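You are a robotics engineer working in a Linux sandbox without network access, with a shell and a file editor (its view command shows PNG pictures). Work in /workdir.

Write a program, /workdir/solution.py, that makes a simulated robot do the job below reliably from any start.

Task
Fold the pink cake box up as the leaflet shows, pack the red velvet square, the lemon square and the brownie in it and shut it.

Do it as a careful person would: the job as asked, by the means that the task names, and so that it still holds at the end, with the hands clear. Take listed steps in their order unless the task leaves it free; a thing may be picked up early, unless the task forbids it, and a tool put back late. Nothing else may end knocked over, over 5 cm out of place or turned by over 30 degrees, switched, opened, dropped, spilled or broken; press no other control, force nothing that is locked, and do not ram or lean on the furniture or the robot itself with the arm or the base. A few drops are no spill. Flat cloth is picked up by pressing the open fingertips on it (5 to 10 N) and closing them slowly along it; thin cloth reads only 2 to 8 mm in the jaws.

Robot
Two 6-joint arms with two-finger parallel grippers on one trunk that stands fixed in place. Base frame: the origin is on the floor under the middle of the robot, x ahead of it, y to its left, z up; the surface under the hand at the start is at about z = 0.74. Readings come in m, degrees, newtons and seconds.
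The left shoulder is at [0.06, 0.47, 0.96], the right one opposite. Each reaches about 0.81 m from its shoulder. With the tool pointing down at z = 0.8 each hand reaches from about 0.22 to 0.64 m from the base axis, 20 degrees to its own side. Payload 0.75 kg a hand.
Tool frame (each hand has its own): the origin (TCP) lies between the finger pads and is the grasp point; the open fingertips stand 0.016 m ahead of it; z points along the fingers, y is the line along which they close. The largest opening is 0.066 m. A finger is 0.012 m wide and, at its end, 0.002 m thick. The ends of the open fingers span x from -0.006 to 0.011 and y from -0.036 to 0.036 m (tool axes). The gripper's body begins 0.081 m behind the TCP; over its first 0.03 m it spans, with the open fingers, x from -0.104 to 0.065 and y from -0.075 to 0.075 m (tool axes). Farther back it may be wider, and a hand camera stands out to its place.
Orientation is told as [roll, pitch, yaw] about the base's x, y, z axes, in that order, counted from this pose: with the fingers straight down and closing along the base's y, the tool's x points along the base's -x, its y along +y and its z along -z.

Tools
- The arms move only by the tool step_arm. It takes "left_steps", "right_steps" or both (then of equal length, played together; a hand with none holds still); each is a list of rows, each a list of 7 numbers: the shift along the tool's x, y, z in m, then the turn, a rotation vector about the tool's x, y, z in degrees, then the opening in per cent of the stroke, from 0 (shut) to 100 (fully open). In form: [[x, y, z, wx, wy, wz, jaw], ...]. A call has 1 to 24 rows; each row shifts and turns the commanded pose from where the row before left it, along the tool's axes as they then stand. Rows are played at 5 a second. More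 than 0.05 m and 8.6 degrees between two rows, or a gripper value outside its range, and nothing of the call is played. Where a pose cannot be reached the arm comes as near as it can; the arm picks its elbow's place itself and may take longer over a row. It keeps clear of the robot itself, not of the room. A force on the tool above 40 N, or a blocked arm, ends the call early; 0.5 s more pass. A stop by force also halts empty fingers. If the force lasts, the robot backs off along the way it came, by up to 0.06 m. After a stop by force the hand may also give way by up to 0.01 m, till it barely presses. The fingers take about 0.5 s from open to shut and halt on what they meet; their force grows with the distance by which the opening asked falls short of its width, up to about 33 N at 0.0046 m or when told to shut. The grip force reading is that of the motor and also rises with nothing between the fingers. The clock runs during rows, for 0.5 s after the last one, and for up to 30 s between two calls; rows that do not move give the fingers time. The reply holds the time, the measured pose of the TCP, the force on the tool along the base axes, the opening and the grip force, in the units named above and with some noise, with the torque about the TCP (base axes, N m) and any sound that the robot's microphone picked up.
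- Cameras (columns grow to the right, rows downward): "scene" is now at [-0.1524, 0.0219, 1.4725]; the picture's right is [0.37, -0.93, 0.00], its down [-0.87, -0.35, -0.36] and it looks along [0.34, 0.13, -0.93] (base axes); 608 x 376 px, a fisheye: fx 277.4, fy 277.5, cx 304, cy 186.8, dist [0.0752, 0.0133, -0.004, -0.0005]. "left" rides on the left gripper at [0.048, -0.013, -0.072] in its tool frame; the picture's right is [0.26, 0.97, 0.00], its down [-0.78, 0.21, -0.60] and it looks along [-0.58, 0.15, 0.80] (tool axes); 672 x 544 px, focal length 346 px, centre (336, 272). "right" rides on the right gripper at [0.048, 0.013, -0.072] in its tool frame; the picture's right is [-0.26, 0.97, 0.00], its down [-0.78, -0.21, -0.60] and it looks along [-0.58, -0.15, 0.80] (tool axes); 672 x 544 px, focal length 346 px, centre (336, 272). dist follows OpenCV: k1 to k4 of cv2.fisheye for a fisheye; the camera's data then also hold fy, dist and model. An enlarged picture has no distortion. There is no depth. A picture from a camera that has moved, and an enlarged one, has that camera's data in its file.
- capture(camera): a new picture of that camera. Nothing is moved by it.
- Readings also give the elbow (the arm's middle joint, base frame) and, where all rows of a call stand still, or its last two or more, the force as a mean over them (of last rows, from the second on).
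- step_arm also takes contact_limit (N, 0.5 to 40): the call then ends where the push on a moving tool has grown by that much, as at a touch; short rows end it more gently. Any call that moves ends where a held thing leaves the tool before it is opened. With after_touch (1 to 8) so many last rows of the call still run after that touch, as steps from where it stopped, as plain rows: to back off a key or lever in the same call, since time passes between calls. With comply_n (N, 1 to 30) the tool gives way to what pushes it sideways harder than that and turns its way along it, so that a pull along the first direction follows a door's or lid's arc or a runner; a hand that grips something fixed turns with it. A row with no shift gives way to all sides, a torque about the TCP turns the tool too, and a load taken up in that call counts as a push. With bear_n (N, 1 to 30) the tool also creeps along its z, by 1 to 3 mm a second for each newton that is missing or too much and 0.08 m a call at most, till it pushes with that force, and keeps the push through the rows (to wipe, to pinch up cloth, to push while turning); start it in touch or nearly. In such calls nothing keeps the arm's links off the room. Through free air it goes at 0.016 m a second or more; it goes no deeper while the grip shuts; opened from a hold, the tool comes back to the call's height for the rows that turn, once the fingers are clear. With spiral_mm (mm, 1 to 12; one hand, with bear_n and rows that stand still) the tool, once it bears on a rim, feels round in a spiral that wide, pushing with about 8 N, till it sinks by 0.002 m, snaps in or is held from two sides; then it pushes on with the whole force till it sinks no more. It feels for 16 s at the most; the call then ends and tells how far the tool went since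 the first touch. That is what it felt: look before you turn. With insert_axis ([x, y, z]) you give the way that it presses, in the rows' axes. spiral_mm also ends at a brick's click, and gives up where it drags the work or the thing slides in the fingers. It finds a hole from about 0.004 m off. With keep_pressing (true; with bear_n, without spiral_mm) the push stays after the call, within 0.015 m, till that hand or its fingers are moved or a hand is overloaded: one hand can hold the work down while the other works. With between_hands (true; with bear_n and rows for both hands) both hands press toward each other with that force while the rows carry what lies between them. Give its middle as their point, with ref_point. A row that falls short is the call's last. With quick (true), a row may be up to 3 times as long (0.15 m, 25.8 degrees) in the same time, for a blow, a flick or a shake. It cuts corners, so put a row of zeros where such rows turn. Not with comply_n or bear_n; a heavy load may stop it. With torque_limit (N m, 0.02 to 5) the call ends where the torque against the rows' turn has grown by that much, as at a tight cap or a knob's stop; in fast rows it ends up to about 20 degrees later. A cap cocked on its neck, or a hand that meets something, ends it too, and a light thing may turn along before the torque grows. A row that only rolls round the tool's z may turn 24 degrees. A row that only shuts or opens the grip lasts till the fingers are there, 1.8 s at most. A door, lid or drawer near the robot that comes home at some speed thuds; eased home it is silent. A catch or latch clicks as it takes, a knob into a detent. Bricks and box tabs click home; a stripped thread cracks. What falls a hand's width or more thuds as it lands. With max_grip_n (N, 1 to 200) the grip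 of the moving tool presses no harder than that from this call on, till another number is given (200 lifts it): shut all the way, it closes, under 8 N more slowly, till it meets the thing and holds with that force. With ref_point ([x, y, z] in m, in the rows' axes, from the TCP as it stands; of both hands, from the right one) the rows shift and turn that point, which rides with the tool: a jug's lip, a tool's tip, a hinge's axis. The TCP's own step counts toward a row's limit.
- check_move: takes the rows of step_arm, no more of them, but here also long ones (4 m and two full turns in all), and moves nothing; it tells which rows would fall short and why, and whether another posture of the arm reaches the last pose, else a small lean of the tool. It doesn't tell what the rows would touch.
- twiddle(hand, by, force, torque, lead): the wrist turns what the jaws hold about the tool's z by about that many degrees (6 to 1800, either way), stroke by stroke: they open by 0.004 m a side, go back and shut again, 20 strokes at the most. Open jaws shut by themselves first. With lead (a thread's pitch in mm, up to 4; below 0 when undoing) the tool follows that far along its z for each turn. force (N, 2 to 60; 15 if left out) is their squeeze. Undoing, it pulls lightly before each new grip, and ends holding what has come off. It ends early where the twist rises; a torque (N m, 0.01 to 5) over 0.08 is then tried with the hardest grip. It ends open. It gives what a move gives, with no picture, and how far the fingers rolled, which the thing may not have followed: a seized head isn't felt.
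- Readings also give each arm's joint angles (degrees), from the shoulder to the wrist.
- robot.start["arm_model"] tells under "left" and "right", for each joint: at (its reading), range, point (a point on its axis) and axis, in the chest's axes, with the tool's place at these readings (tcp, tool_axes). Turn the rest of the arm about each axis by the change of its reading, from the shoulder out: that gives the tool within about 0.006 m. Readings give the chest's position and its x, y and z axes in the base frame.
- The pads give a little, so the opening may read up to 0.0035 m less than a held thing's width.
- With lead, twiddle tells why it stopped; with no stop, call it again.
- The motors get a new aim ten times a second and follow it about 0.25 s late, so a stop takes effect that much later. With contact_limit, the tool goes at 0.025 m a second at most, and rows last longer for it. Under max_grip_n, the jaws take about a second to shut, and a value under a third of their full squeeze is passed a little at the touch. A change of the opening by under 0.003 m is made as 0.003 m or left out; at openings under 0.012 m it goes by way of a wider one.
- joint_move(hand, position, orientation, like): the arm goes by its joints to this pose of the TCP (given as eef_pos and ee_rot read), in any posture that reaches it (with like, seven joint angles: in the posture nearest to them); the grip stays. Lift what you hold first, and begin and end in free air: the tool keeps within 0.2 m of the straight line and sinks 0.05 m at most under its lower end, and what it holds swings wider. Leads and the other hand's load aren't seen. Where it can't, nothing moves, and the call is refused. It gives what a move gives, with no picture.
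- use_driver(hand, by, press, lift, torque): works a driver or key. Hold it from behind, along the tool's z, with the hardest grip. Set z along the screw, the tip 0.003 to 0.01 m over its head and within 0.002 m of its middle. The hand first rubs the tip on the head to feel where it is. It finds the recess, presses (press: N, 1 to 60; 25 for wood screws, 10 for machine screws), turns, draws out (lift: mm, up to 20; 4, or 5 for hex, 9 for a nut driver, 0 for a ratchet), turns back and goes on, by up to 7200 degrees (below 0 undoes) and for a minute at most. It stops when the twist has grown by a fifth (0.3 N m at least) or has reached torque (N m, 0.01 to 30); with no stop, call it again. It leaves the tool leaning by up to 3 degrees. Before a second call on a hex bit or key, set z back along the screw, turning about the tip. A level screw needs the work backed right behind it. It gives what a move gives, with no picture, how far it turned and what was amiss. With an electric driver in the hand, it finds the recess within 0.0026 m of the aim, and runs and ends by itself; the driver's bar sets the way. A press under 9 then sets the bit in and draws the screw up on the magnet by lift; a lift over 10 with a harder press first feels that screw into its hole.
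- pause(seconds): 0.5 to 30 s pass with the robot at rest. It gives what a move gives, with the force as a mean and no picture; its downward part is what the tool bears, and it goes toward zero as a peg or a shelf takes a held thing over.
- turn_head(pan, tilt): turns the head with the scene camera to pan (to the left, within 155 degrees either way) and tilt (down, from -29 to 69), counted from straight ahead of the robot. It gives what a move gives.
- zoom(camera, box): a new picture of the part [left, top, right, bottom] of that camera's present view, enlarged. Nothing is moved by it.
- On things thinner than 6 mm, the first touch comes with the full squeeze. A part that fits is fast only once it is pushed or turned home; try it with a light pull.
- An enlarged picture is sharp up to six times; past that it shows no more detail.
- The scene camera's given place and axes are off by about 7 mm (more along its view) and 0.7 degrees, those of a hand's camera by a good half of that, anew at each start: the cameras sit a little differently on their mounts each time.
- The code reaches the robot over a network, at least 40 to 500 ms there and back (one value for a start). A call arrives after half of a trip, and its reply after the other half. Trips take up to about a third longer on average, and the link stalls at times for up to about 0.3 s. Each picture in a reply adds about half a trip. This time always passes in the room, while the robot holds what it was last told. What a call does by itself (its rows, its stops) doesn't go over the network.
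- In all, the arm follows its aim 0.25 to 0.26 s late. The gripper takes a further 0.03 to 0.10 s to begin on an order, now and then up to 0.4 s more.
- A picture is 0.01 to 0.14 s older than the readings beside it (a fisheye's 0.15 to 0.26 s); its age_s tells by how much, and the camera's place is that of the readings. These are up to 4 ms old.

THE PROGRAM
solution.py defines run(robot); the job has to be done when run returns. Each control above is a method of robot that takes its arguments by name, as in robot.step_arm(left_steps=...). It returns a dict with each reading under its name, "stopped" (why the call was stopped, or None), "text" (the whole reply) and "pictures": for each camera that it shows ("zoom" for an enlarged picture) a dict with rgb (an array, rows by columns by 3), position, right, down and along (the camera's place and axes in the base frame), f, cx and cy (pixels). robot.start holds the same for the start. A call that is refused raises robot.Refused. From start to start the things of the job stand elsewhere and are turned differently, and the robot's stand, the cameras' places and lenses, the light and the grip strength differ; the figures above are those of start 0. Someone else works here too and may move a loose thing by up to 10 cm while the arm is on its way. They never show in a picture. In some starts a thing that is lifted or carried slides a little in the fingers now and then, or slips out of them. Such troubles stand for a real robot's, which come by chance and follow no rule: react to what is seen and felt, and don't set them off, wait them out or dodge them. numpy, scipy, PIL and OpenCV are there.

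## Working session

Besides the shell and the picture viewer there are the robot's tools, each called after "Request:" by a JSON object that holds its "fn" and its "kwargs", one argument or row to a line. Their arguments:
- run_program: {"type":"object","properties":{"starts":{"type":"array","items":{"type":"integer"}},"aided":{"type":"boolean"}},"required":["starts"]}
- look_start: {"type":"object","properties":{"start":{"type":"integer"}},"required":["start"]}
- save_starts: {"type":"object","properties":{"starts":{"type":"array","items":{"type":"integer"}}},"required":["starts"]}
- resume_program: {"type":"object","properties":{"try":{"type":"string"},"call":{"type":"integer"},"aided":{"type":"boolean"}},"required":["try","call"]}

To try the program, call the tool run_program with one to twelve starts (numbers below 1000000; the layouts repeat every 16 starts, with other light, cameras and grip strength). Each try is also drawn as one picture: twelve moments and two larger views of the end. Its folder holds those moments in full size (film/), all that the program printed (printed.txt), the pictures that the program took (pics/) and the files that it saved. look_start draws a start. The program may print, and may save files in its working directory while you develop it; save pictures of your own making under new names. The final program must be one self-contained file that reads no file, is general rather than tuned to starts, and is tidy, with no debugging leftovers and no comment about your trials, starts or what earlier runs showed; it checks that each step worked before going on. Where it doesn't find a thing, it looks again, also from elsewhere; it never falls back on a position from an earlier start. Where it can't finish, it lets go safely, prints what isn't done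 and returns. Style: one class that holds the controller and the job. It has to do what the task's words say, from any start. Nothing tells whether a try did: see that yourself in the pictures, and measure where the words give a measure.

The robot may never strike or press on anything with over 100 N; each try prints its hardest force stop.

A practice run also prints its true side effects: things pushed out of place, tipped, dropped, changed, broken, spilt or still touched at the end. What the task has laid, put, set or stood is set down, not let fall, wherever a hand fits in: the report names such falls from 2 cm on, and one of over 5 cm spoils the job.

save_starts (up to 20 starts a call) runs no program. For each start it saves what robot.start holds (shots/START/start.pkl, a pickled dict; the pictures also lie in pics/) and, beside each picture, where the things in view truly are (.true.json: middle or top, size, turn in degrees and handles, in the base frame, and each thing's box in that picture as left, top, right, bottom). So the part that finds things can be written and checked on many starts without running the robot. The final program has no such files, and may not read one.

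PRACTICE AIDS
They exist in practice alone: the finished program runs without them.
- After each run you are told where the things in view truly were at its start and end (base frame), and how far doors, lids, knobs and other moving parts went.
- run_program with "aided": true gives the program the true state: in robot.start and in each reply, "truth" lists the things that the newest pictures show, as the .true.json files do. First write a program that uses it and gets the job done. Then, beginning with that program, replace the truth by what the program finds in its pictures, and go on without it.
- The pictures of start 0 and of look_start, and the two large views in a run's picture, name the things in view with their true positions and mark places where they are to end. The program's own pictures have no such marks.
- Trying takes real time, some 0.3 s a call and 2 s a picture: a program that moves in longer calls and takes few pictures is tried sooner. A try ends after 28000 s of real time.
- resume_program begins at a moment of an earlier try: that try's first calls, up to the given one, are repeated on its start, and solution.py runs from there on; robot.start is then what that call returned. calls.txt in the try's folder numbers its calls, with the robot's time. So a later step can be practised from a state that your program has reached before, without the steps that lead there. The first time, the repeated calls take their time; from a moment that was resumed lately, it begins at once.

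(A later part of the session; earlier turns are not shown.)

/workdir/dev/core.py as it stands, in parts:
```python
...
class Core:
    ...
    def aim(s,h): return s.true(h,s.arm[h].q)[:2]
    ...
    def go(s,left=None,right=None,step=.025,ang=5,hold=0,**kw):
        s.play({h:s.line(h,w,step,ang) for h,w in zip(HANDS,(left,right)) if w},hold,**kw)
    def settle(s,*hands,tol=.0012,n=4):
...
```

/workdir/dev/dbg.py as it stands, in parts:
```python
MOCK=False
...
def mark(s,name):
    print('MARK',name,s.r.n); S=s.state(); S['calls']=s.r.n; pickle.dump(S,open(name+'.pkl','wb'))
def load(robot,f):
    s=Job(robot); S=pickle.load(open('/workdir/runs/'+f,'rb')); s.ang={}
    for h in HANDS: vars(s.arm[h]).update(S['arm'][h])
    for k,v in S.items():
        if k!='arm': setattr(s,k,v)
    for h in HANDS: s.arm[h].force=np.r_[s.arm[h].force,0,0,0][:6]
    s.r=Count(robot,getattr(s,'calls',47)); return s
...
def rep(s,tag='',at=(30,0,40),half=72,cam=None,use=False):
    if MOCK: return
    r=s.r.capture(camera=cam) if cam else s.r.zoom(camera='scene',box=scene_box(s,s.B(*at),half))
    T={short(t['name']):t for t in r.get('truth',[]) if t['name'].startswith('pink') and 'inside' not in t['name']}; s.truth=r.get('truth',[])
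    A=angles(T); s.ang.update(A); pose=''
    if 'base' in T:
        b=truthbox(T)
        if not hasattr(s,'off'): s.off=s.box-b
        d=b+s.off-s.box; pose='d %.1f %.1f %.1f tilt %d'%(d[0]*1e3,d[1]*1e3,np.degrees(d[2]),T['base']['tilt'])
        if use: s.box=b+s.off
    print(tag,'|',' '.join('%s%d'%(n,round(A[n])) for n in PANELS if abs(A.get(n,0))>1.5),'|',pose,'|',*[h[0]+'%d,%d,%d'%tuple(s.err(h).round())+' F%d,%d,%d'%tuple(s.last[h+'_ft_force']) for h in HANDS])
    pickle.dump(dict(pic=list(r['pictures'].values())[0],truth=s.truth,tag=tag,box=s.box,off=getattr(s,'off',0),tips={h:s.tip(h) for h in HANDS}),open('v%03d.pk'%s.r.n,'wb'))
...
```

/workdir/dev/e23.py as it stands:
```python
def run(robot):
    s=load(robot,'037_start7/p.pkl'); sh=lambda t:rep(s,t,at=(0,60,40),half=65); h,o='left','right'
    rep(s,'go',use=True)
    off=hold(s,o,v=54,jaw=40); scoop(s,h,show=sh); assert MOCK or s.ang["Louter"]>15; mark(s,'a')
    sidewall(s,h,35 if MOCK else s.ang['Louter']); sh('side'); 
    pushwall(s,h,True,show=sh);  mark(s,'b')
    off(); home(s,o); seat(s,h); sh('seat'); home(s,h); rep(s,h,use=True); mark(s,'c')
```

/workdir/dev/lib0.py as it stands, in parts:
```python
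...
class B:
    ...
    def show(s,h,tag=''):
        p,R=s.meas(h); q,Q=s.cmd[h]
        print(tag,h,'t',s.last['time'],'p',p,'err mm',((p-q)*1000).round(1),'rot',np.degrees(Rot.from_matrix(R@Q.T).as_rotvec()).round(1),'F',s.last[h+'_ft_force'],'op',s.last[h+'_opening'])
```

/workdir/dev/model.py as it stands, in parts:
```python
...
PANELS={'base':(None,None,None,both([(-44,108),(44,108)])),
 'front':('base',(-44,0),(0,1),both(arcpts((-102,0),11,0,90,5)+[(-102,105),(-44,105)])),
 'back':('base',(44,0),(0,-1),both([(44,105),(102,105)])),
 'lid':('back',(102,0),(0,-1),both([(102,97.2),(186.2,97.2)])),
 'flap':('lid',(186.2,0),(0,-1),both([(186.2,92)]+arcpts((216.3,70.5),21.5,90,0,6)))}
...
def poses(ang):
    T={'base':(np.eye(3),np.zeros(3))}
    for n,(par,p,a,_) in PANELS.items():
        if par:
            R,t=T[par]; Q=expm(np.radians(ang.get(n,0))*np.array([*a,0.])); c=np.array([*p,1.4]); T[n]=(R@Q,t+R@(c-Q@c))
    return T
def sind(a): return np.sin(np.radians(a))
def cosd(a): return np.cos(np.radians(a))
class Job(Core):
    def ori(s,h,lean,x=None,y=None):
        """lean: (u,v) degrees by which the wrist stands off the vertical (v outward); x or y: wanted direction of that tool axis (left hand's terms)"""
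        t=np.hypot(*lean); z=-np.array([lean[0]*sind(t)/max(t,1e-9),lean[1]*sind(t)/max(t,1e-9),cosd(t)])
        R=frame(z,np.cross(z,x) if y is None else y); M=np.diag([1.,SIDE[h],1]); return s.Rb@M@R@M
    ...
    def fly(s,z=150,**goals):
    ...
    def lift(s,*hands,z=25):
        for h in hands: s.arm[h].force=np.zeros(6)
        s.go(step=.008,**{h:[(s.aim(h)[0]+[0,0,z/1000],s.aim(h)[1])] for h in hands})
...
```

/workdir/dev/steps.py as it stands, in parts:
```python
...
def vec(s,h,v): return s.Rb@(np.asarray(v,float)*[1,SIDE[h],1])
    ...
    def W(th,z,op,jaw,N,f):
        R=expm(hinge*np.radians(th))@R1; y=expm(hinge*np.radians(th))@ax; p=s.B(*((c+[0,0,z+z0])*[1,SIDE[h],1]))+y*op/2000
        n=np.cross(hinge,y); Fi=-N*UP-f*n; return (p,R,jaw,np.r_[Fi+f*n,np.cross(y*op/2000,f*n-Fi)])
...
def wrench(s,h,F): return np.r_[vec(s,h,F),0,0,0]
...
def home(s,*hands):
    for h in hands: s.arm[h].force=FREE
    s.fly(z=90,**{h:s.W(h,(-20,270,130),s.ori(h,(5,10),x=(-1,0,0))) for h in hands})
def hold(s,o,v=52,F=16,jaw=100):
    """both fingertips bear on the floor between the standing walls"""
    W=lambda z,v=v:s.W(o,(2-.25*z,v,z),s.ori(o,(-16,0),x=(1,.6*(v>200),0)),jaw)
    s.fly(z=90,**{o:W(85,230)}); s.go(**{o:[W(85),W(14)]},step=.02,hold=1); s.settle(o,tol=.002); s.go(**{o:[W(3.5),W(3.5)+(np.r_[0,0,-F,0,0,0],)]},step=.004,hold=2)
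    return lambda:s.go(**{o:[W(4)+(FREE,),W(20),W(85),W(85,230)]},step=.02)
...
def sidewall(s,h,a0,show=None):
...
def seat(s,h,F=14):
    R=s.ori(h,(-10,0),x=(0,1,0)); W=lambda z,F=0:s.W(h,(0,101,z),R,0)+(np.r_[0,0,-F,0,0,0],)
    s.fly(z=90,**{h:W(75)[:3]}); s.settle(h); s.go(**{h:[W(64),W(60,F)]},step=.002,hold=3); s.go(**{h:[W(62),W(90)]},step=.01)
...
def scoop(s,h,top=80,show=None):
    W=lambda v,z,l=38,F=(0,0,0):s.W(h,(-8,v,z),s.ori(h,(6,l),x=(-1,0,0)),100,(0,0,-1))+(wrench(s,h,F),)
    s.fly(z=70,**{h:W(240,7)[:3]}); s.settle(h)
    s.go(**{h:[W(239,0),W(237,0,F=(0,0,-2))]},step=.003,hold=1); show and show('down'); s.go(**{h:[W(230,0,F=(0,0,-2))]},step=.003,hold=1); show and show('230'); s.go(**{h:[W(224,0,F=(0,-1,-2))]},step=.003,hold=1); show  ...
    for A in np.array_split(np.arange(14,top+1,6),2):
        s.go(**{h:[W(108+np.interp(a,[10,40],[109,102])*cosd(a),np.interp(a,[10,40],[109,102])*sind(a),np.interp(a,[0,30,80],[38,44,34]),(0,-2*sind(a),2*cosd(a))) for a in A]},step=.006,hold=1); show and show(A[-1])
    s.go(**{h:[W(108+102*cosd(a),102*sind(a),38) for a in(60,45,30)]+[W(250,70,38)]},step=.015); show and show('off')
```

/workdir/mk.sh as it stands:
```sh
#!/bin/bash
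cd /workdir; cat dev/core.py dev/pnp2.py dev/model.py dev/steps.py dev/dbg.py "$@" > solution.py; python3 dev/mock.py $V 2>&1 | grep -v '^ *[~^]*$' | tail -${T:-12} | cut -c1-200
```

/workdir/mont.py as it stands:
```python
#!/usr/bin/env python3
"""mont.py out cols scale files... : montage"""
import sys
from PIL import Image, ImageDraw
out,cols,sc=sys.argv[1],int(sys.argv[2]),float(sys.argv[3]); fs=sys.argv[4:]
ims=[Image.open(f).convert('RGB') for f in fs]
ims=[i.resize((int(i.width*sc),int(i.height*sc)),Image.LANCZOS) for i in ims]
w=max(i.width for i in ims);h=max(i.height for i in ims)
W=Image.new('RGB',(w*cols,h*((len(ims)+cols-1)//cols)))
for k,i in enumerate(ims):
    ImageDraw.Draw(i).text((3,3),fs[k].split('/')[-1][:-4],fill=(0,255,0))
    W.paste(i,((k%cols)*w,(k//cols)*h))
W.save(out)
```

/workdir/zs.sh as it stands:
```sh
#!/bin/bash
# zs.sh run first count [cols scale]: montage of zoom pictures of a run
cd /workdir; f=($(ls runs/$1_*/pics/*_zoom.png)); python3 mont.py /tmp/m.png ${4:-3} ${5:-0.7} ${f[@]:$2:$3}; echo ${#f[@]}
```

Request:
{"fn": "resume_program", "kwargs": {
  "try": "037_start7",
  "call": 274,
  "aided": true
}}

```text
start 7: the program crashed; ended at 472 s after 15 calls; force stops 1, the hardest at 40 N; side effects: cake box is still touched; picture: runs/039_start7/film.png
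truly, at the start (base frame, m): pink cake box middle [0.347, -0.011, 0.741], turned -82.0 degrees; red velvet square middle [0.338, 0.334, 0.755], turned 145.0 degrees; pink cake box inside top [0.351, -0.011, 0.743], turned -82.0 degrees; lemon square middle [0.418, 0.264, 0.754], turned 124.0 degrees; brownie middle [0.433, -0.307, 0.752], turned -84.0 degrees; pink cake box front wall middle [0.275, -0.021, 0.741], turned to -0.0 degrees (shut 90.0, open 0.0); pink cake box right front ear middle [0.294, -0.144, 0.741], turned to -0.0 degrees (shut 90.0, open 0.0); pink cake box right outer wall middle [0.367, -0.147, 0.741], turned to -0.0 degrees (shut 90.0, open 0.0); pink cake box right wall top middle [0.371, -0.179, 0.741], turned to -0.0 degrees (shut 90.0, open 0.0); pink cake box back wall middle [0.42, -0.001, 0.741], turned to -0.0 degrees (shut 90.0, open 0.0); pink cake box right back ear middle [0.436, -0.124, 0.741], turned to 0.0 degrees (shut 90.0, open 0.0); pink cake box left front ear middle [0.259, 0.101, 0.741], turned to -0.0 degrees (shut 90.0, open 0.0); pink cake box right inner wall middle [0.376, -0.211, 0.741], turned to 0.0 degrees (shut 90.0, open 0.0); pink cake box left outer wall middle [0.328, 0.125, 0.741], turned to -0.0 degrees (shut 90.0, open 0.0); pink cake box left back ear middle [0.401, 0.121, 0.741], turned to 0.0 degrees (shut 90.0, open 0.0); pink cake box lid middle [0.491, 0.009, 0.741], turned to -0.0 degrees (shut 90.0, open 0.0)
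truly, at the end (base frame, m): pink cake box middle [0.385, -0.02, 0.741], turned -81.0 degrees; red velvet square middle [0.338, 0.334, 0.755], turned 145.0 degrees; pink cake box inside top [0.389, -0.019, 0.743], turned -81.0 degrees; lemon square middle [0.399, 0.245, 0.754], turned 142.0 degrees; brownie middle [0.433, -0.307, 0.752], turned -84.0 degrees; pink cake box left inner wall middle [0.355, 0.179, 0.745], turned to 8.0 degrees (shut 90.0, open 0.0); pink cake box right inner wall middle [0.4, -0.12, 0.771], turned to 88.3 degrees (shut 90.0, open 0.0); pink cake box right outer wall middle [0.401, -0.127, 0.771], turned to 89.1 degrees (shut 90.0, open 0.0); pink cake box right front ear middle [0.362, -0.13, 0.774], turned to 88.9 degrees (shut 90.0, open 0.0); pink cake box left wall top middle [0.359, 0.148, 0.742], turned to -1.4 degrees (shut 90.0, open 0.0); pink cake box right wall top middle [0.401, -0.124, 0.799], turned to 91.0 degrees (shut 90.0, open 0.0); pink cake box front wall middle [0.329, -0.028, 0.767], turned to 63.5 degrees (shut 90.0, open 0.0); pink cake box left outer wall middle [0.364, 0.116, 0.742], turned to 0.2 degrees (shut 90.0, open 0.0); pink cake box back wall middle [0.439, -0.011, 0.769], turned to 69.5 degrees (shut 90.0, open 0.0); pink cake box left back ear middle [0.407, 0.103, 0.772], turned to 47.0 degrees (shut 90.0, open 0.0); pink cake box left front ear middle [0.328, 0.086, 0.774], turned to 64.5 degrees (shut 90.0, open 0.0)
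truly, parts that move: pink cake box front wall turns from 90 (shut) to 0 (open) degrees: -0 at the start, -0 to 63.5 on the way, 63.5 at the end; pink cake box right front ear turns from 90 (shut) to 0 (open) degrees: -0 at the start, -0 to 88.9 on the way, 88.9 at the end; pink cake box right outer wall turns from 90 (shut) to 0 (open) degrees: -0 at the start, -0 to 89.1 on the way, 89.1 at the end; pink cake box right wall top turns from 90 (shut) to 0 (open) degrees: -0 at the start, -0 to 91 on the way, 91 at the end; pink cake box back wall turns from 90 (shut) to 0 (open) degrees: -0 at the start, -0 to 69.5 on the way, 69.5 at the end; pink cake box right back ear turns from 90 (shut) to 0 (open) degrees: 0 at the start, 0 to 88.9 on the way, 88.9 at the end; pink cake box left front ear turns from 90 (shut) to 0 (open) degrees: -0 at the start, -0 to 64.5 on the way, 64.5 at the end; pink cake box right inner wall turns from 90 (shut) to 0 (open) degrees: 0 at the start, 0 to 88.3 on the way, 88.3 at the end
go | front63 back69 Lfear64 Lbear47 Lwing16 Linner8 Rfear89 Rwing3 Router89 Rtop91 Rinner88 | d 5.3 -8.2 1.6 tilt 0 | l-1,1,-1 F-1,1,-8 r-2,0,4 F4,2,-1
down | front64 back70 Lbear47 Linner8 Rfear89 Rbear89 Router89 Rtop91 Rinner88 | d 0.1 0.2 0.0 tilt 0 | l-1,3,-1 F-10,10,15 r-1,0,1 F0,-2,23
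230 | front64 back70 Lbear47 Linner8 Rfear89 Rbear89 Router89 Rtop91 Rinner88 | d 0.1 0.2 0.0 tilt 0 | l-1,9,-1 F-18,23,23 r-1,0,1 F0,-2,22
STOP stopped in row 3 (left hand): the force on the tool passed i k 0 ('left', array([ -9.4, 207.7,  21.1]), [6.5, -6.0, -2.3], 0.0655)
Traceback (most recent call last):
  File "solution.py", line 446, in run
    off=hold(s,o,v=54,jaw=40); scoop(s,h,show=sh); assert MOCK or s.ang["Louter"]>15; mark(s,'a')
                               ~~~~~^^^^^^^^^^^^^
  File "solution.py", line 368, in scoop
    s.go(**{h:[W(239,0),W(237,0,F=(0,0,-2))]},step=.003,hold=1); show and show('down'); s.go(**{h:[W(230,0,F=(0,0,-2))]},step=.003,hold=1); show and show('230'); s.go(**{h:[W(224,0,F=(0,-1,-2))]},step=.003,hold=1); show and show('224'); s.go(**{h:[W(222,6,F=(0,-2,1)),W(218,16,F=(0,-2,2))]},step=.003); show and show('under')
                                                                                                                                                                  ~~~~^^^^^^^^^^^^^^^^^^^^^^^^^^^^^^^^^^^^^^^^^^^^^^^
  File "solution.py", line 96, in go
    s.play({h:s.line(h,w,step,ang) for h,w in zip(HANDS,(left,right)) if w},hold,**kw)
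    ~~~~~~^^^^^^^^^^^^^^^^^^^^^^^^^^^^^^^^^^^^^^^^^^^^^^^^^^^^^^^^^^^^^^^^^^^^^^^^^^^^
  File "solution.py", line 92, in play
    raise RuntimeError('stopped')
RuntimeError: stopped
```

```bash
cd /workdir
python3 - <<'E'
p='dev/steps.py'; t=open(p).read()
a=t.index("    s.fly(z=70,**{h:W(240,7)[:3]}); s.settle(h)\n"); b=t.index("    for A in np.array_split(np.arange(14")
t=t[:a]+"""    s.fly(z=70,**{h:W(238,6)[:3]}); s.settle(h,tol=.0007)
    s.go(**{h:[W(232,3),W(224,3,F=(0,-1,0))]},step=.003,hold=1); show and show('224'); s.go(**{h:[W(222,8,F=(0,-2,1)),W(218,18,F=(0,-2,2))]},step=.003); show and show('under')
"""+t[b:]
open(p,'w').write(t)
E
./mk.sh dev/e23.py
```

```text
mock ok 32 calls
CLEAR left body-flap 4 mm @ go:96 < sidewall:353 < run:447
CLEAR hands 14 mm @ go:96 < sidewall:353 < run:447
CLEAR hands 11 mm @ go:96 < <lambda>:337 < run:449
```

Request:
{"fn": "resume_program", "kwargs": {
  "try": "037_start7",
  "call": 274,
  "aided": true
}}

```text
start 7: the program ran to its end; ended at 544 s after 50 calls; force stops 0; side effects: none; picture: runs/040_start7/film.png
truly, at the start (base frame, m): pink cake box middle [0.347, -0.011, 0.741], turned -82.0 degrees; red velvet square middle [0.338, 0.334, 0.755], turned 145.0 degrees; pink cake box inside top [0.351, -0.011, 0.743], turned -82.0 degrees; lemon square middle [0.418, 0.264, 0.754], turned 124.0 degrees; brownie middle [0.433, -0.307, 0.752], turned -84.0 degrees; pink cake box front wall middle [0.275, -0.021, 0.741], turned to -0.0 degrees (shut 90.0, open 0.0); pink cake box right front ear middle [0.294, -0.144, 0.741], turned to -0.0 degrees (shut 90.0, open 0.0); pink cake box right outer wall middle [0.367, -0.147, 0.741], turned to -0.0 degrees (shut 90.0, open 0.0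); pink cake box right wall top middle [0.371, -0.179, 0.741], turned to -0.0 degrees (shut 90.0, open 0.0); pink cake box back wall middle [0.42, -0.001, 0.741], turned to -0.0 degrees (shut 90.0, open 0.0); pink cake box right back ear middle [0.436, -0.124, 0.741], turned to 0.0 degrees (shut 90.0, open 0.0); pink cake box left front ear middle [0.259, 0.101, 0.741], turned to -0.0 degrees (shut 90.0, open 0.0); pink cake box right inner wall middle [0.376, -0.211, 0.741], turned to 0.0 degrees (shut 90.0, open 0.0); pink cake box left outer wall middle [0.328, 0.125, 0.741], turned to -0.0 degrees (shut 90.0, open 0.0); pink cake box left back ear middle [0.401, 0.121, 0.741], turned to 0.0 degrees (shut 90.0, open 0.0); pink cake box lid middle [0.491, 0.009, 0.741], turned to -0.0 degrees (shut 90.0, open 0.0)
truly, at the end (base frame, m): pink cake box middle [0.395, -0.022, 0.741], turned -89.0 degrees; red velvet square middle [0.338, 0.334, 0.755], turned 145.0 degrees; pink cake box inside top [0.399, -0.022, 0.743], turned -89.0 degrees; lemon square middle [0.399, 0.245, 0.754], turned 142.0 degrees; brownie middle [0.433, -0.307, 0.752], turned -84.0 degrees; pink cake box left inner wall middle [0.393, 0.116, 0.807], turned to 29.9 degrees (shut 90.0, open 0.0); pink cake box left wall top middle [0.393, 0.132, 0.78], turned to 56.8 degrees (shut 90.0, open 0.0); pink cake box right lid wing middle [0.476, -0.138, 0.835], turned to 3.0 degrees (shut 90.0, open 0.0); pink cake box right wall top middle [0.397, -0.127, 0.8], turned to 87.4 degrees (shut 90.0, open 0.0); pink cake box left outer wall middle [0.393, 0.11, 0.759], turned to 37.6 degrees (shut 90.0, open 0.0); pink cake box right outer wall middle [0.398, -0.13, 0.771], turned to 89.5 degrees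 (shut 90.0, open 0.0); pink cake box right back ear middle [0.433, -0.126, 0.774], turned to 89.1 degrees (shut 90.0, open 0.0); pink cake box left front ear middle [0.366, 0.086, 0.77], turned to 79.2 degrees (shut 90.0, open 0.0); pink cake box right inner wall middle [0.397, -0.123, 0.772], turned to 91.9 degrees (shut 90.0, open 0.0); pink cake box right front ear middle [0.371, -0.127, 0.77], turned to 89.3 degrees (shut 90.0, open 0.0); creaming paddle middle [0.445, -0.46, 0.786], turned 0.0 degrees
truly, parts that move: pink cake box front wall turns from 90 (shut) to 0 (open) degrees: -0 at the start, -0 to 86.7 on the way, 86.7 at the end; pink cake box right front ear turns from 90 (shut) to 0 (open) degrees: -0 at the start, -0 to 89.3 on the way, 89.3 at the end; pink cake box right outer wall turns from 90 (shut) to 0 (open) degrees: -0 at the start, -0 to 89.5 on the way, 89.5 at the end; pink cake box right wall top turns from 90 (shut) to 0 (open) degrees: -0 at the start, -0 to 91 on the way, 87.4 at the end; pink cake box back wall turns from 90 (shut) to 0 (open) degrees: -0 at the start, -0 to 69.5 on the way, 69.3 at the end; pink cake box right back ear turns from 90 (shut) to 0 (open) degrees: 0 at the start, 0 to 89.1 on the way, 89.1 at the end; pink cake box left front ear turns from 90 (shut) to 0 (open) degrees: -0 at the start, -0 to 89.4 on the way, 79.2 at the end; pink cake box right inner wall turns from 90 (shut) to 0 (open) degrees: 0 at the start, 0 to 91.9 on the way, 91.9 at the end
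go | front63 back69 Lfear64 Lbear47 Lwing16 Linner8 Rfear89 Rwing3 Router89 Rtop91 Rinner88 | d 5.3 -8.2 1.6 tilt 0 | l-1,1,-1 F-1,1,-8 r-2,0,4 F4,2,-1
224 | front64 back70 Lbear47 Linner12 Rfear89 Rbear89 Router89 Rtop91 Rinner88 | d 0.1 0.2 0.0 tilt 0 | l0,-1,1 F-7,6,5 r-2,0,1 F-2,-5,24
under | front64 back70 Lfear64 Louter7 Ltop5 Linner16 Rfear89 Rbear89 Router89 Rtop91 Rinner88 | d 0.1 0.1 0.0 tilt 0 | l1,-4,4 F0,1,-9 r-2,0,1 F-3,-4,23
44 | front64 back70 Lwing16 Louter31 Ltop13 Linner26 Rfear89 Rbear89 Router89 Rtop91 Rinner88 | d 0.0 0.2 0.0 tilt 0 | l1,-2,1 F-1,2,-9 r-2,0,1 F-2,-4,25
80 | front64 back70 Lfear79 Lwing16 Ltop10 Linner23 Rfear89 Rbear89 Router89 Rtop91 Rinner88 | d 0.0 0.1 0.1 tilt 0 | l-1,-4,4 F-10,9,0 r-2,0,1 F-1,-4,25
off | front64 back70 Linner12 Rfear89 Rbear89 Rwing3 Router89 Rtop91 Rinner88 | d 0.1 0.1 0.1 tilt 0 | l-1,-1,0 F9,-5,-8 r-2,0,1 F-1,-4,24
MARK a 295
side | front63 back69 Lfear82 Lbear72 Lwing16 Louter54 Ltop66 Linner32 Rfear89 Rbear89 Router89 Rtop91 Rinner88 | d 0.2 0.8 0.0 tilt 0 | l0,0,-2 F-1,2,-8 r-2,1,1 F-1,-2,25
pushed | front78 back70 Lfear82 Louter44 Ltop59 Linner31 Rfear89 Rbear89 Router89 Rtop90 Rinner89 | d 18.0 -1.3 -9.9 tilt 0 | l11,6,0 F-14,9,0 r1,1,2 F5,4,20
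off | front78 back70 Lfear82 Linner31 Rfear89 Rbear89 Rwing3 Router89 Rtop89 Rinner90 | d 16.0 -1.2 -8.9 tilt 0 | l1,0,0 F7,-11,-5 r0,2,1 F3,3,21
MARK b 314
seat | front87 back69 Lfear79 Lbear60 Lwing16 Louter38 Ltop57 Linner30 Rwing3 | d 10.4 -2.1 -7.7 tilt 0 | l3,4,-2 F0,3,-8 r1,1,0 F-3,-1,1
left | front87 back70 Lfear79 Louter38 Ltop57 Linner30 Rfear89 Rbear89 Rwing3 Router90 Rtop87 Rinner92 | d 10.8 -2.2 -7.4 tilt 0 | l1,0,2 F10,-7,-2 r1,1,0 F-3,-1,0
MARK c 324
```

```bash
cd /workdir; ./zs.sh 040 4 9 3 0.62
```

```text
12
```

View /tmp/m.png

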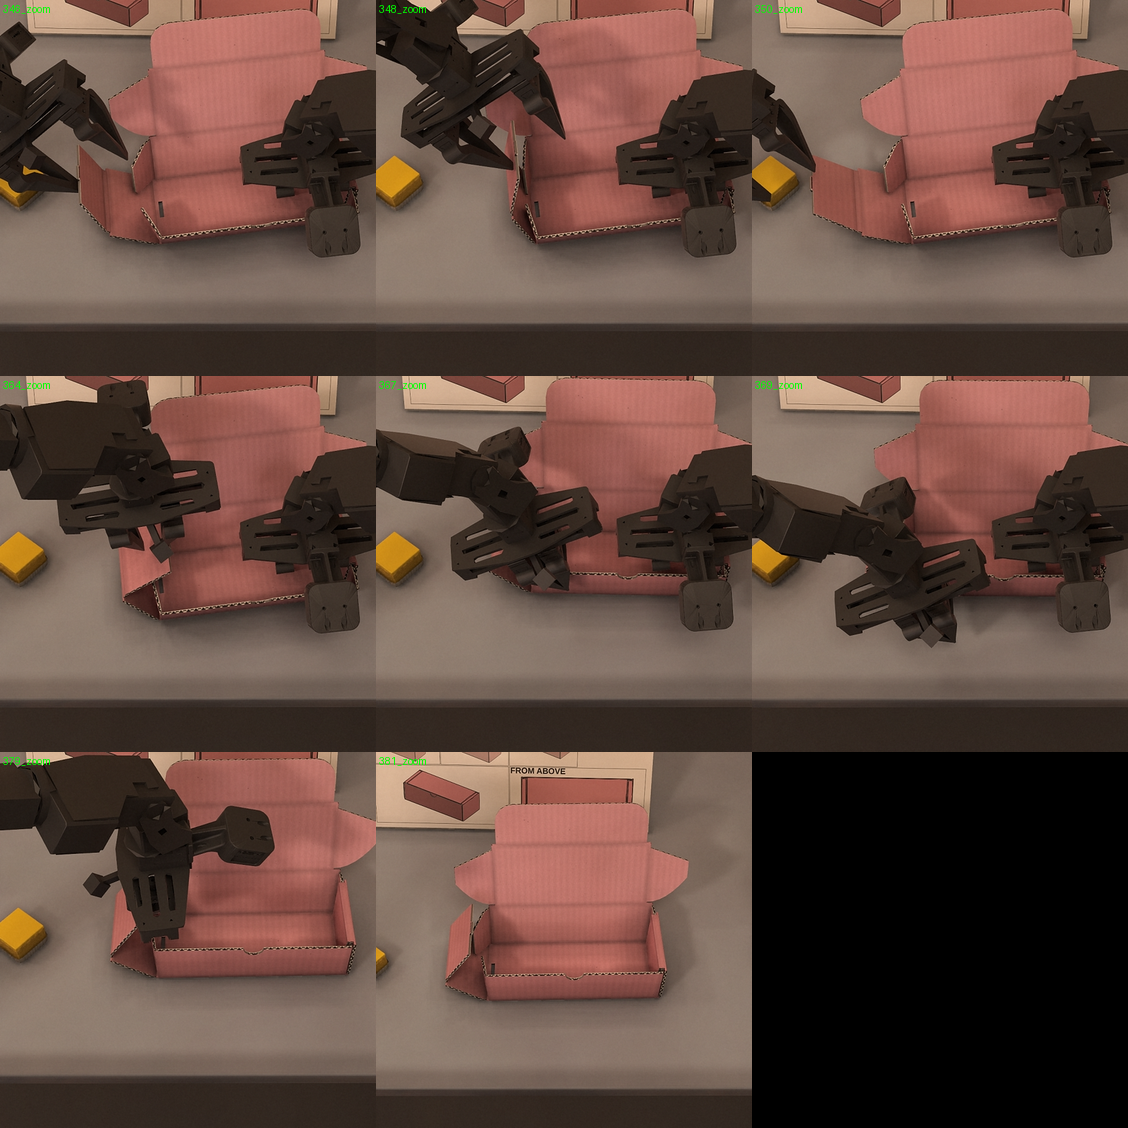

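```bash
cd /workdir
cat > dev/e24.py <<'E'
def run(robot):
    s=load(robot,'040_start7/a.pkl'); sh=lambda t:rep(s,t,at=(0,100,40),half=42); h,o='left','right'
    sidewall(s,h,s.ang['Louter'],show=sh)
E
./mk.sh dev/e24.py
```

```text
mock ok 13 calls
CLEAR left body-flap 4 mm @ go:96 < sidewall:353 < run:445
CLEAR hands 14 mm @ go:96 < sidewall:353 < run:445
```

Request:
{"fn": "resume_program", "kwargs": {
  "try": "040_start7",
  "call": 295,
  "aided": true
}}

```text
start 7: the program ran to its end; ended at 512 s after 24 calls; force stops 0; side effects: cake box is still touched; cake box left inner is still touched; picture: runs/041_start7/film.png
truly, at the start (base frame, m): pink cake box middle [0.347, -0.011, 0.741], turned -82.0 degrees; red velvet square middle [0.338, 0.334, 0.755], turned 145.0 degrees; pink cake box inside top [0.351, -0.011, 0.743], turned -82.0 degrees; lemon square middle [0.418, 0.264, 0.754], turned 124.0 degrees; brownie middle [0.433, -0.307, 0.752], turned -84.0 degrees; pink cake box front wall middle [0.275, -0.021, 0.741], turned to -0.0 degrees (shut 90.0, open 0.0); pink cake box right front ear middle [0.294, -0.144, 0.741], turned to -0.0 degrees (shut 90.0, open 0.0); pink cake box right outer wall middle [0.367, -0.147, 0.741], turned to -0.0 degrees (shut 90.0, open 0.0); pink cake box right wall top middle [0.371, -0.179, 0.741], turned to -0.0 degrees (shut 90.0, open 0.0); pink cake box back wall middle [0.42, -0.001, 0.741], turned to -0.0 degrees (shut 90.0, open 0.0); pink cake box right back ear middle [0.436, -0.124, 0.741], turned to 0.0 degrees (shut 90.0, open 0.0); pink cake box left front ear middle [0.259, 0.101, 0.741], turned to -0.0 degrees (shut 90.0, open 0.0); pink cake box right inner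 wall middle [0.376, -0.211, 0.741], turned to 0.0 degrees (shut 90.0, open 0.0); pink cake box left outer wall middle [0.328, 0.125, 0.741], turned to -0.0 degrees (shut 90.0, open 0.0); pink cake box left back ear middle [0.401, 0.121, 0.741], turned to 0.0 degrees (shut 90.0, open 0.0); pink cake box lid middle [0.491, 0.009, 0.741], turned to -0.0 degrees (shut 90.0, open 0.0)
truly, at the end (base frame, m): pink cake box middle [0.385, -0.019, 0.741], turned -81.0 degrees; red velvet square middle [0.338, 0.334, 0.755], turned 145.0 degrees; pink cake box inside top [0.389, -0.019, 0.743], turned -81.0 degrees; lemon square middle [0.399, 0.245, 0.754], turned 142.0 degrees; brownie middle [0.433, -0.307, 0.752], turned -84.0 degrees; pink cake box left inner wall middle [0.368, 0.094, 0.808], turned to 31.0 degrees (shut 90.0, open 0.0); pink cake box right inner wall middle [0.4, -0.12, 0.771], turned to 88.3 degrees (shut 90.0, open 0.0); pink cake box left wall top middle [0.364, 0.12, 0.791], turned to 66.3 degrees (shut 90.0, open 0.0); pink cake box right wall top middle [0.401, -0.124, 0.799], turned to 91.0 degrees (shut 90.0, open 0.0); pink cake box left front ear middle [0.33, 0.081, 0.774], turned to 82.5 degrees (shut 90.0, open 0.0); pink cake box left lid wing middle [0.439, 0.107, 0.837], turned to 16.1 degrees (shut 90.0, open 0.0); pink cake box left back ear middle [0.405, 0.096, 0.773], turned to 71.6 degrees (shut 90.0, open 0.0); pink cake box left outer wall middle [0.366, 0.105, 0.765], turned to 53.4 degrees (shut 90.0, open 0.0); pink cake box front wall middle [0.329, -0.028, 0.767], turned to 63.5 degrees (shut 90.0, open 0.0); pink cake box back wall middle [0.439, -0.011, 0.769], turned to 69.5 degrees (shut 90.0, open 0.0); pink cake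 box right lid wing middle [0.479, -0.124, 0.836], turned to 3.0 degrees (shut 90.0, open 0.0)
truly, parts that move: pink cake box front wall turns from 90 (shut) to 0 (open) degrees: -0 at the start, -0 to 63.5 on the way, 63.5 at the end; pink cake box right front ear turns from 90 (shut) to 0 (open) degrees: -0 at the start, -0 to 88.9 on the way, 88.9 at the end; pink cake box right outer wall turns from 90 (shut) to 0 (open) degrees: -0 at the start, -0 to 89.1 on the way, 89.1 at the end; pink cake box right wall top turns from 90 (shut) to 0 (open) degrees: -0 at the start, -0 to 91 on the way, 91 at the end; pink cake box back wall turns from 90 (shut) to 0 (open) degrees: -0 at the start, -0 to 69.5 on the way, 69.5 at the end; pink cake box right back ear turns from 90 (shut) to 0 (open) degrees: 0 at the start, 0 to 88.9 on the way, 88.9 at the end; pink cake box left front ear turns from 90 (shut) to 0 (open) degrees: -0 at the start, -0 to 89.2 on the way, 82.5 at the end; pink cake box right inner wall turns from 90 (shut) to 0 (open) degrees: 0 at the start, 0 to 88.3 on the way, 88.3 at the end
under | front64 back70 Lbear54 Louter31 Linner12 Rfear89 Rbear89 Router89 Rtop91 Rinner88 | d 0.1 0.3 0.0 tilt 0 | l1,0,0 F3,0,-7 r-2,0,1 F0,-3,25
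60,12 | front64 back70 Lwing16 Louter56 Ltop6 Linner18 Rfear89 Rbear89 Router89 Rtop91 Rinner88 | d 0.2 0.4 0.0 tilt 0 | l-2,-2,2 F-10,7,2 r-2,1,1 F-1,-3,24
90,12 | front64 back70 Lwing16 Louter84 Ltop8 Linner20 Rfear89 Rbear89 Router89 Rtop91 Rinner88 | d 0.4 0.6 -0.0 tilt 0 | l-2,-1,2 F-8,9,2 r-2,1,1 F0,-3,25
92,60 | front63 back69 Lfear89 Lbear89 Lwing16 Louter90 Ltop29 Linner34 Rfear89 Rbear89 Router89 Rtop91 Rinner88 | d 0.2 0.5 -0.0 tilt 0 | l-3,-1,1 F-8,8,5 r-2,1,1 F0,-2,24
92,90 | front64 back69 Lfear88 Lbear88 Louter88 Ltop59 Linner36 Rfear89 Rbear89 Router89 Rtop91 Rinner88 | d 0.2 0.5 0.0 tilt 0 | l-2,2,-2 F-10,9,4 r-2,1,1 F-1,-2,25
91,120 | front64 back69 Lfear85 Lbear86 Louter82 Ltop85 Linner37 Rfear89 Rbear89 Router89 Rtop91 Rinner88 | d 0.2 0.5 0.0 tilt 0 | l1,4,0 F-9,11,4 r-2,1,1 F-1,-2,25
90,150 | front64 back69 Lfear88 Lbear89 Louter88 Ltop103 Linner42 Rfear89 Rbear89 Router89 Rtop91 Rinner88 | d 0.2 0.5 0.0 tilt 0 | l2,2,2 F-9,12,4 r-2,1,1 F0,-3,24
90,180 | front64 back69 Lfear89 Lbear89 Louter89 Ltop104 Linner54 Rfear89 Rbear89 Router89 Rtop91 Rinner88 | d 0.2 0.6 0.0 tilt 0 | l3,-3,7 F3,-6,7 r-2,1,1 F0,-3,25
squeeze | front64 back69 Lfear89 Lbear89 Louter89 Ltop104 Linner55 Rfear89 Rbear89 Router89 Rtop91 Rinner88 | d 0.2 0.7 0.0 tilt 0 | l3,-3,7 F-1,2,8 r-2,1,1 F0,-2,24
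open | front64 back69 Lfear89 Lbear89 Louter89 Ltop104 Linner55 Rfear89 Rbear89 Router89 Rtop91 Rinner88 | d 0.2 0.7 0.0 tilt 0 | l2,-3,7 F-2,3,0 r-2,1,1 F-1,-3,26
off | front63 back69 Lfear82 Lbear72 Lwing16 Louter53 Ltop66 Linner31 Rfear89 Rbear89 Router89 Rtop91 Rinner88 | d 0.2 0.8 0.0 tilt 0 | l0,1,-2 F-1,1,-9 r-2,1,1 F-1,-2,24
```

```bash
cd /workdir; ./zs.sh 041 2 9 3 0.62
```

```text
12
```

View /tmp/m.png

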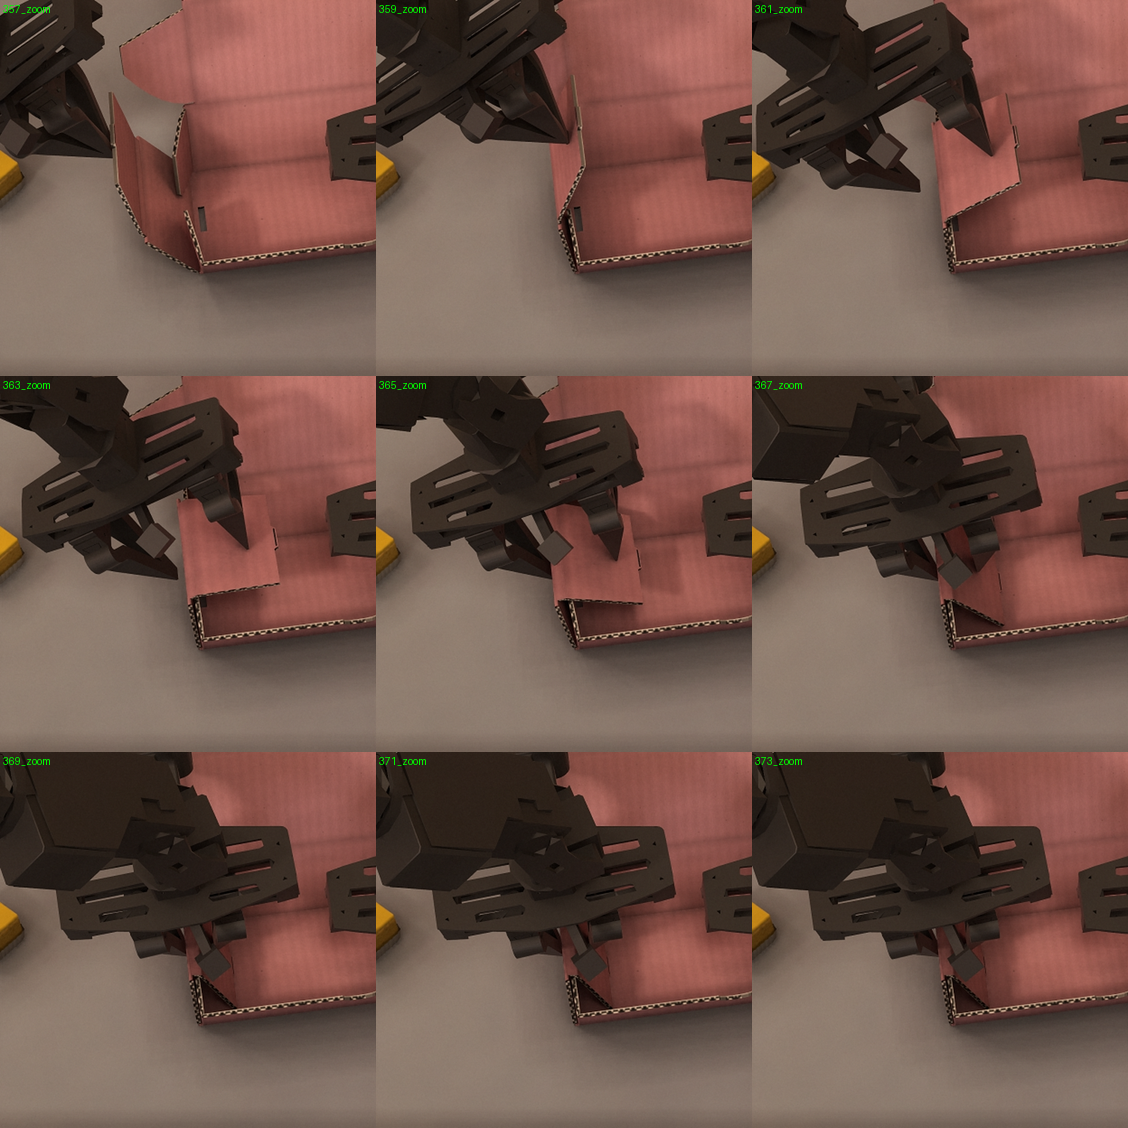

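```bash
cd /workdir
cat >> dev/steps.py <<'E'
def curl(s,h,top=70,show=None):
    W=lambda v,z,F=(0,0,0),l=12:s.W(h,(-20,v,z),s.ori(h,(0,l),x=(-1,0,0)),70,(0,-1,0),1)+(wrench(s,h,F),)
    A=lambda a,d,N:W(173+54.6*cosd(a)-d*.3*np.clip((72-a)/50,0,1),max(0,54.6*sind(a)-d),(0,-N*cosd(a)-2.5*sind(a),2.5*cosd(a)*min(1,a/10)-N*sind(a)))
    s.fly(z=70,**{h:W(233,8)[:3]}); s.settle(h)
    s.go(**{h:[W(232,0),W(231,0,(0,0,-2)),W(227,0,(0,-2,-2)),W(227,0,(0,-7,0))]},step=.003,hold=1); show and show('in')
    s.go(**{h:[A(a,.5,7) for a in range(3,28,3)]},step=.005); show and show(27)
    s.go(**{h:[A(15,0,0),W(233,8),W(232,1)]},step=.005); show and show('again')
    for B in np.array_split(np.arange(8,top+1,4),2):
        s.go(**{h:[A(a,6,np.interp(a,[20,60],[7,2])) for a in B]},step=.005); show and show(B[-1])
    s.go(**{h:[A(a,6,0)[:3]+(FREE,) for a in(55,40)]+[W(235,30)]},step=.01); show and show('off')
def chain(a,t,i,r,gap=0):
    Q,o=poses(dict(Louter=a,Ltop=t,Linner=i))['Linner']; return Q@[0,173+r,-gap]+o,Q[:,2]
def scoop(s,h,top=70,show=None):
    def G(a,t,i,r,gap=0,F=2):
        p,n=chain(a,t,i,r,gap); return s.W(h,p,s.ori(h,(6,40),x=(-1,0,0)),100,(0,-1,0),1)+(wrench(s,h,n*F),)
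    s.fly(z=70,**{h:G(0,0,20,72,0,0)[:3]}); s.go(**{h:[G(0,0,12,50,0,0),G(0,0,20,40,0,0)]},step=.005); show and show('under')
    for A in np.array_split(np.arange(0,top+1,7),2):
        s.go(**{h:[G(a,8,np.interp(a,[0,15],[35,50]),40) for a in A]},step=.006,hold=1); show and show(A[-1])
    s.go(**{h:[G(a,0,i,40,0,0) for a,i in((55,45),(35,38))]+[G(25,0,30,50,20,0)]},step=.012); show and show('off')
def sidewall(s,h,a0,i0,show=None):
    def G(a,t,i,r,gap=0,F=3):
        p,n=chain(a,t,i,r,gap); phi=a+t+i
        l=np.interp(phi,[100,180,220,260],[36,28,16,4]); R=s.ori(h,(np.interp(phi,[200,260],[0,-14]),l),x=(-1,0,0)); l=np.radians(l)
        op=np.clip((np.interp(phi,[110,150,180,230,250,270],[120,128,124,120,113,110])-p[1])/np.cos(l),0,66)*(phi>115); k=np.interp(phi,[140,220],[2.2,0])
        y=R[:,1]*np.sign(R[:,1]@vec(s,h,(0,1,0))); return (s.B(*(p*[1,SIDE[h],1]))+y*(op/2+k)/1000,R,op/.66,wrench(s,h,n*F*(gap==0)))
    s.fly(z=70,**{h:G(a0,0,i0,60,22)[:3]}); s.settle(h); s.go(**{h:[G(a0,0,i0,42,14),G(a0,0,i0,42,1)]},step=.008); show and show('under')
    for A in([(a0+10,4,i0+5,42,0,1),(55,8,48,42,0,2),(70,10,55,42)],[(82,12,60,42),(88,20,66,42)],[(85,32,70,42),(82,45,74,41)],[(82,55,80,40),(82,62,86,39)],[(84,66,94,38),(87,70,100,38)],[(90,73,107,38,0,1)]):
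        s.go(**{h:[G(*a) for a in A]},step=.006,hold=1); show and show('%d,%d,%d'%A[-1][:3])
    p,R=s.aim(h); s.go(**{h:[(p,R,0,FREE)]},hold=6,max_grip_n=20); show and show('squeeze')
    s.go(**{h:[(p,R,30)]},hold=3); show and show('open'); s.lift(h,z=60); show and show('off')
E
cat > dev/e25.py <<'E'
def run(robot):
    s=load(robot,'033_start7/c.pkl'); sh=lambda t:rep(s,t,at=(0,130,40),half=45); h,o='left','right'
    seat(s,o); rep(s,'seat',use=True); home(s,o)
    off=hold(s,o,v=54,jaw=40); mark(s,'p'); curl(s,h,show=sh); mark(s,'a'); assert MOCK or s.ang["Linner"]>20
    scoop(s,h,show=sh); mark(s,'b')
    sidewall(s,h,*((28,38) if MOCK else (s.ang['Louter'],s.ang['Linner'])),show=sh)
    off(); home(s,o); seat(s,h); home(s,h); rep(s,h,use=True); mark(s,'c')
E
python3 - <<'E'
p='dev/dbg.py'; t=open(p).read()
t=t.replace("print(tag,'|',' '.join('%s%d'%(n,round(A[n])) for n in PANELS if abs(A.get(n,0))>1.5),","P=getattr(s,'prev',{}); s.prev=dict(P,**{n:a for n,a in A.items() if abs(a-P.get(n,0))>1.2}); print(tag,'|',' '.join('%s%d'%(n,round(A[n])) for n in PANELS if n in A and abs(A[n]-P.get(n,0))>1.2),")
open(p,'w').write(t)
E
./mk.sh dev/e25.py
```

```text
mock ok 37 calls
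```

Request:
{"fn": "resume_program", "kwargs": {
  "try": "033_start7",
  "call": 254,
  "aided": true
}}

```text
start 7: the program ran to its end; ended at 530 s after 72 calls; force stops 0; side effects: none; picture: runs/042_start7/film.png
truly, at the start (base frame, m): pink cake box middle [0.347, -0.011, 0.741], turned -82.0 degrees; red velvet square middle [0.338, 0.334, 0.755], turned 145.0 degrees; pink cake box inside top [0.351, -0.011, 0.743], turned -82.0 degrees; lemon square middle [0.418, 0.264, 0.754], turned 124.0 degrees; brownie middle [0.433, -0.307, 0.752], turned -84.0 degrees; pink cake box front wall middle [0.275, -0.021, 0.741], turned to -0.0 degrees (shut 90.0, open 0.0); pink cake box right front ear middle [0.294, -0.144, 0.741], turned to -0.0 degrees (shut 90.0, open 0.0); pink cake box right outer wall middle [0.367, -0.147, 0.741], turned to -0.0 degrees (shut 90.0, open 0.0); pink cake box right wall top middle [0.371, -0.179, 0.741], turned to -0.0 degrees (shut 90.0, open 0.0); pink cake box back wall middle [0.42, -0.001, 0.741], turned to -0.0 degrees (shut 90.0, open 0.0); pink cake box right back ear middle [0.436, -0.124, 0.741], turned to 0.0 degrees (shut 90.0, open 0.0); pink cake box left front ear middle [0.259, 0.101, 0.741], turned to -0.0 degrees (shut 90.0, open 0.0); pink cake box right inner wall middle [0.376, -0.211, 0.741], turned to 0.0 degrees (shut 90.0, open 0.0); pink cake box left outer wall middle [0.328, 0.125, 0.741], turned to -0.0 degrees (shut 90.0, open 0.0); pink cake box left back ear middle [0.401, 0.121, 0.741], turned to 0.0 degrees (shut 90.0, open 0.0); pink cake box lid middle [0.491, 0.009, 0.741], turned to -0.0 degrees (shut 90.0, open 0.0)
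truly, at the end (base frame, m): pink cake box middle [0.38, -0.012, 0.741], turned -83.0 degrees; red velvet square middle [0.338, 0.334, 0.755], turned 145.0 degrees; pink cake box inside top [0.384, -0.012, 0.743], turned -83.0 degrees; lemon square middle [0.401, 0.245, 0.754], turned 143.0 degrees; brownie middle [0.433, -0.307, 0.752], turned -84.0 degrees; pink cake box left inner wall middle [0.355, 0.18, 0.764], turned to 38.2 degrees (shut 90.0, open 0.0); pink cake box left wall top middle [0.358, 0.156, 0.745], turned to -0.6 degrees (shut 90.0, open 0.0); pink cake box left lid wing middle [0.437, 0.113, 0.837], turned to 16.1 degrees (shut 90.0, open 0.0); pink cake box right wall top middle [0.393, -0.117, 0.799], turned to 91.4 degrees (shut 90.0, open 0.0); pink cake box right lid wing middle [0.471, -0.119, 0.836], turned to 3.0 degrees (shut 90.0, open 0.0); pink cake box left front ear middle [0.325, 0.094, 0.774], turned to 64.8 degrees (shut 90.0, open 0.0); pink cake box left outer wall middle [0.362, 0.124, 0.743], turned to 3.4 degrees (shut 90.0, open 0.0); pink cake box left back ear middle [0.405, 0.11, 0.772], turned to 47.0 degrees (shut 90.0, open 0.0); pink cake box right front ear middle [0.354, -0.122, 0.774], turned to 88.9 degrees (shut 90.0, open 0.0); pink cake box right outer wall middle [0.394, -0.12, 0.771], turned to 89.1 degrees (shut 90.0, open 0.0); butter cube middle [0.315, -0.433, 0.757], turned -85.0 degrees
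truly, parts that move: pink cake box front wall turns from 90 (shut) to 0 (open) degrees: -0 at the start, -0 to 63.5 on the way, 63.5 at the end; pink cake box right front ear turns from 90 (shut) to 0 (open) degrees: -0 at the start, -0 to 89.6 on the way, 88.9 at the end; pink cake box right outer wall turns from 90 (shut) to 0 (open) degrees: -0 at the start, -0 to 90.1 on the way, 89.1 at the end; pink cake box right wall top turns from 90 (shut) to 0 (open) degrees: -0 at the start, -0 to 91.4 on the way, 91.4 at the end; pink cake box back wall turns from 90 (shut) to 0 (open) degrees: -0 at the start, -0 to 69.5 on the way, 69.5 at the end; pink cake box right back ear turns from 90 (shut) to 0 (open) degrees: 0 at the start, 0 to 89.6 on the way, 88.9 at the end; pink cake box left front ear turns from 90 (shut) to 0 (open) degrees: -0 at the start, -0 to 64.8 on the way, 64.8 at the end; pink cake box right inner wall turns from 90 (shut) to 0 (open) degrees: 0 at the start, 0 to 108.8 on the way, 87.9 at the end
  HEARD click
seat | front63 back70 Rfear89 Rbear89 Rwing3 Router89 Rtop91 Rinner88 | d -0.4 -1.3 -0.0 tilt 0 | l-3,2,3 F6,-3,-3 r0,-3,-4 F-1,-3,-8
MARK p 269
in | Lfear65 | d 0.1 0.0 -0.1 tilt 0 | l1,0,0 F-7,23,9 r-2,-1,1 F-4,-7,26
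27 | Ltop10 Linner16 | d 0.3 -0.3 0.1 tilt 0 | l1,0,1 F-5,23,-2 r-2,-2,1 F-2,-6,27
again | Ltop1 Linner2 | d 0.3 -0.3 0.1 tilt 0 | l1,0,2 F-4,4,5 r-2,-1,1 F-1,-5,26
36 | Ltop9 Linner16 | d 0.2 -1.0 0.3 tilt 0 | l-1,4,-2 F-6,23,-3 r-2,-2,1 F-2,-5,26
68 | Lbear47 Ltop0 Linner79 | d 0.2 -1.0 0.3 tilt 0 | l2,-10,11 F-11,12,16 r-1,-2,1 F-2,-5,26
off | Linner34 | d 0.2 -1.0 0.3 tilt 0 | l1,0,0 F11,-9,-6 r-2,-2,1 F-2,-6,27
MARK a 284
under |  | d 0.3 -0.9 0.3 tilt 0 | l0,0,0 F-9,4,5 r-2,-2,1 F-1,-5,27
35 | Lwing16 Linner38 | d 0.3 -0.9 0.4 tilt 0 | l-2,-3,2 F0,1,-9 r-2,-2,1 F-2,-4,26
70 |  | d 0.3 -0.7 0.4 tilt 0 | l-2,-1,0 F-9,9,1 r-2,-2,1 F0,-4,27
off |  | d 0.4 -0.6 0.3 tilt 0 | l1,1,0 F3,-1,4 r-2,-2,1 F-1,-6,26
MARK b 293
under | Louter3 Linner41 | d 0.4 -0.5 0.4 tilt 0 | l-1,0,1 F-1,3,-8 r-1,-2,1 F-1,-4,26
70,10,55 |  | d 0.3 -0.6 0.4 tilt 0 | l-5,-3,1 F-8,9,2 r-1,-1,1 F-2,-5,27
88,20,66 |  | d 0.3 -0.5 0.3 tilt 0 | l-4,1,-2 F-7,8,3 r-1,-1,1 F-1,-4,27
82,45,74 |  | d 0.3 -0.4 0.4 tilt 0 | l-3,5,-3 F-9,9,3 r-1,-1,1 F-1,-5,26
82,62,86 | Linner38 | d 0.3 -0.4 0.3 tilt 0 | l-2,8,-2 F-9,11,2 r-1,-1,1 F-1,-4,26
87,70,100 |  | d 0.3 -0.4 0.3 tilt 0 | l0,8,1 F-8,12,3 r-1,-1,1 F0,-4,26
90,73,107 |  | d 0.3 -0.4 0.3 tilt 0 | l-1,2,3 F-7,10,4 r-1,-1,1 F0,-5,25
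squeeze |  | d 0.4 -0.3 0.3 tilt 0 | l-2,-1,3 F-5,12,3 r-1,-1,1 F-1,-4,26
open |  | d 0.4 -0.3 0.3 tilt 0 | l-1,0,4 F2,-2,0 r-1,-1,1 F0,-3,26
off |  | d 0.5 -0.4 0.3 tilt 0 | l-3,0,1 F0,1,-8 r-1,-1,1 F-2,-4,26
left |  | d 0.7 -0.1 0.3 tilt 0 | l1,-1,3 F11,-7,-2 r-1,-2,-1 F-4,-1,0
MARK c 326
```

```bash
cd /workdir; ./zs.sh 042 5 9 3 0.55
```

```text
23
```

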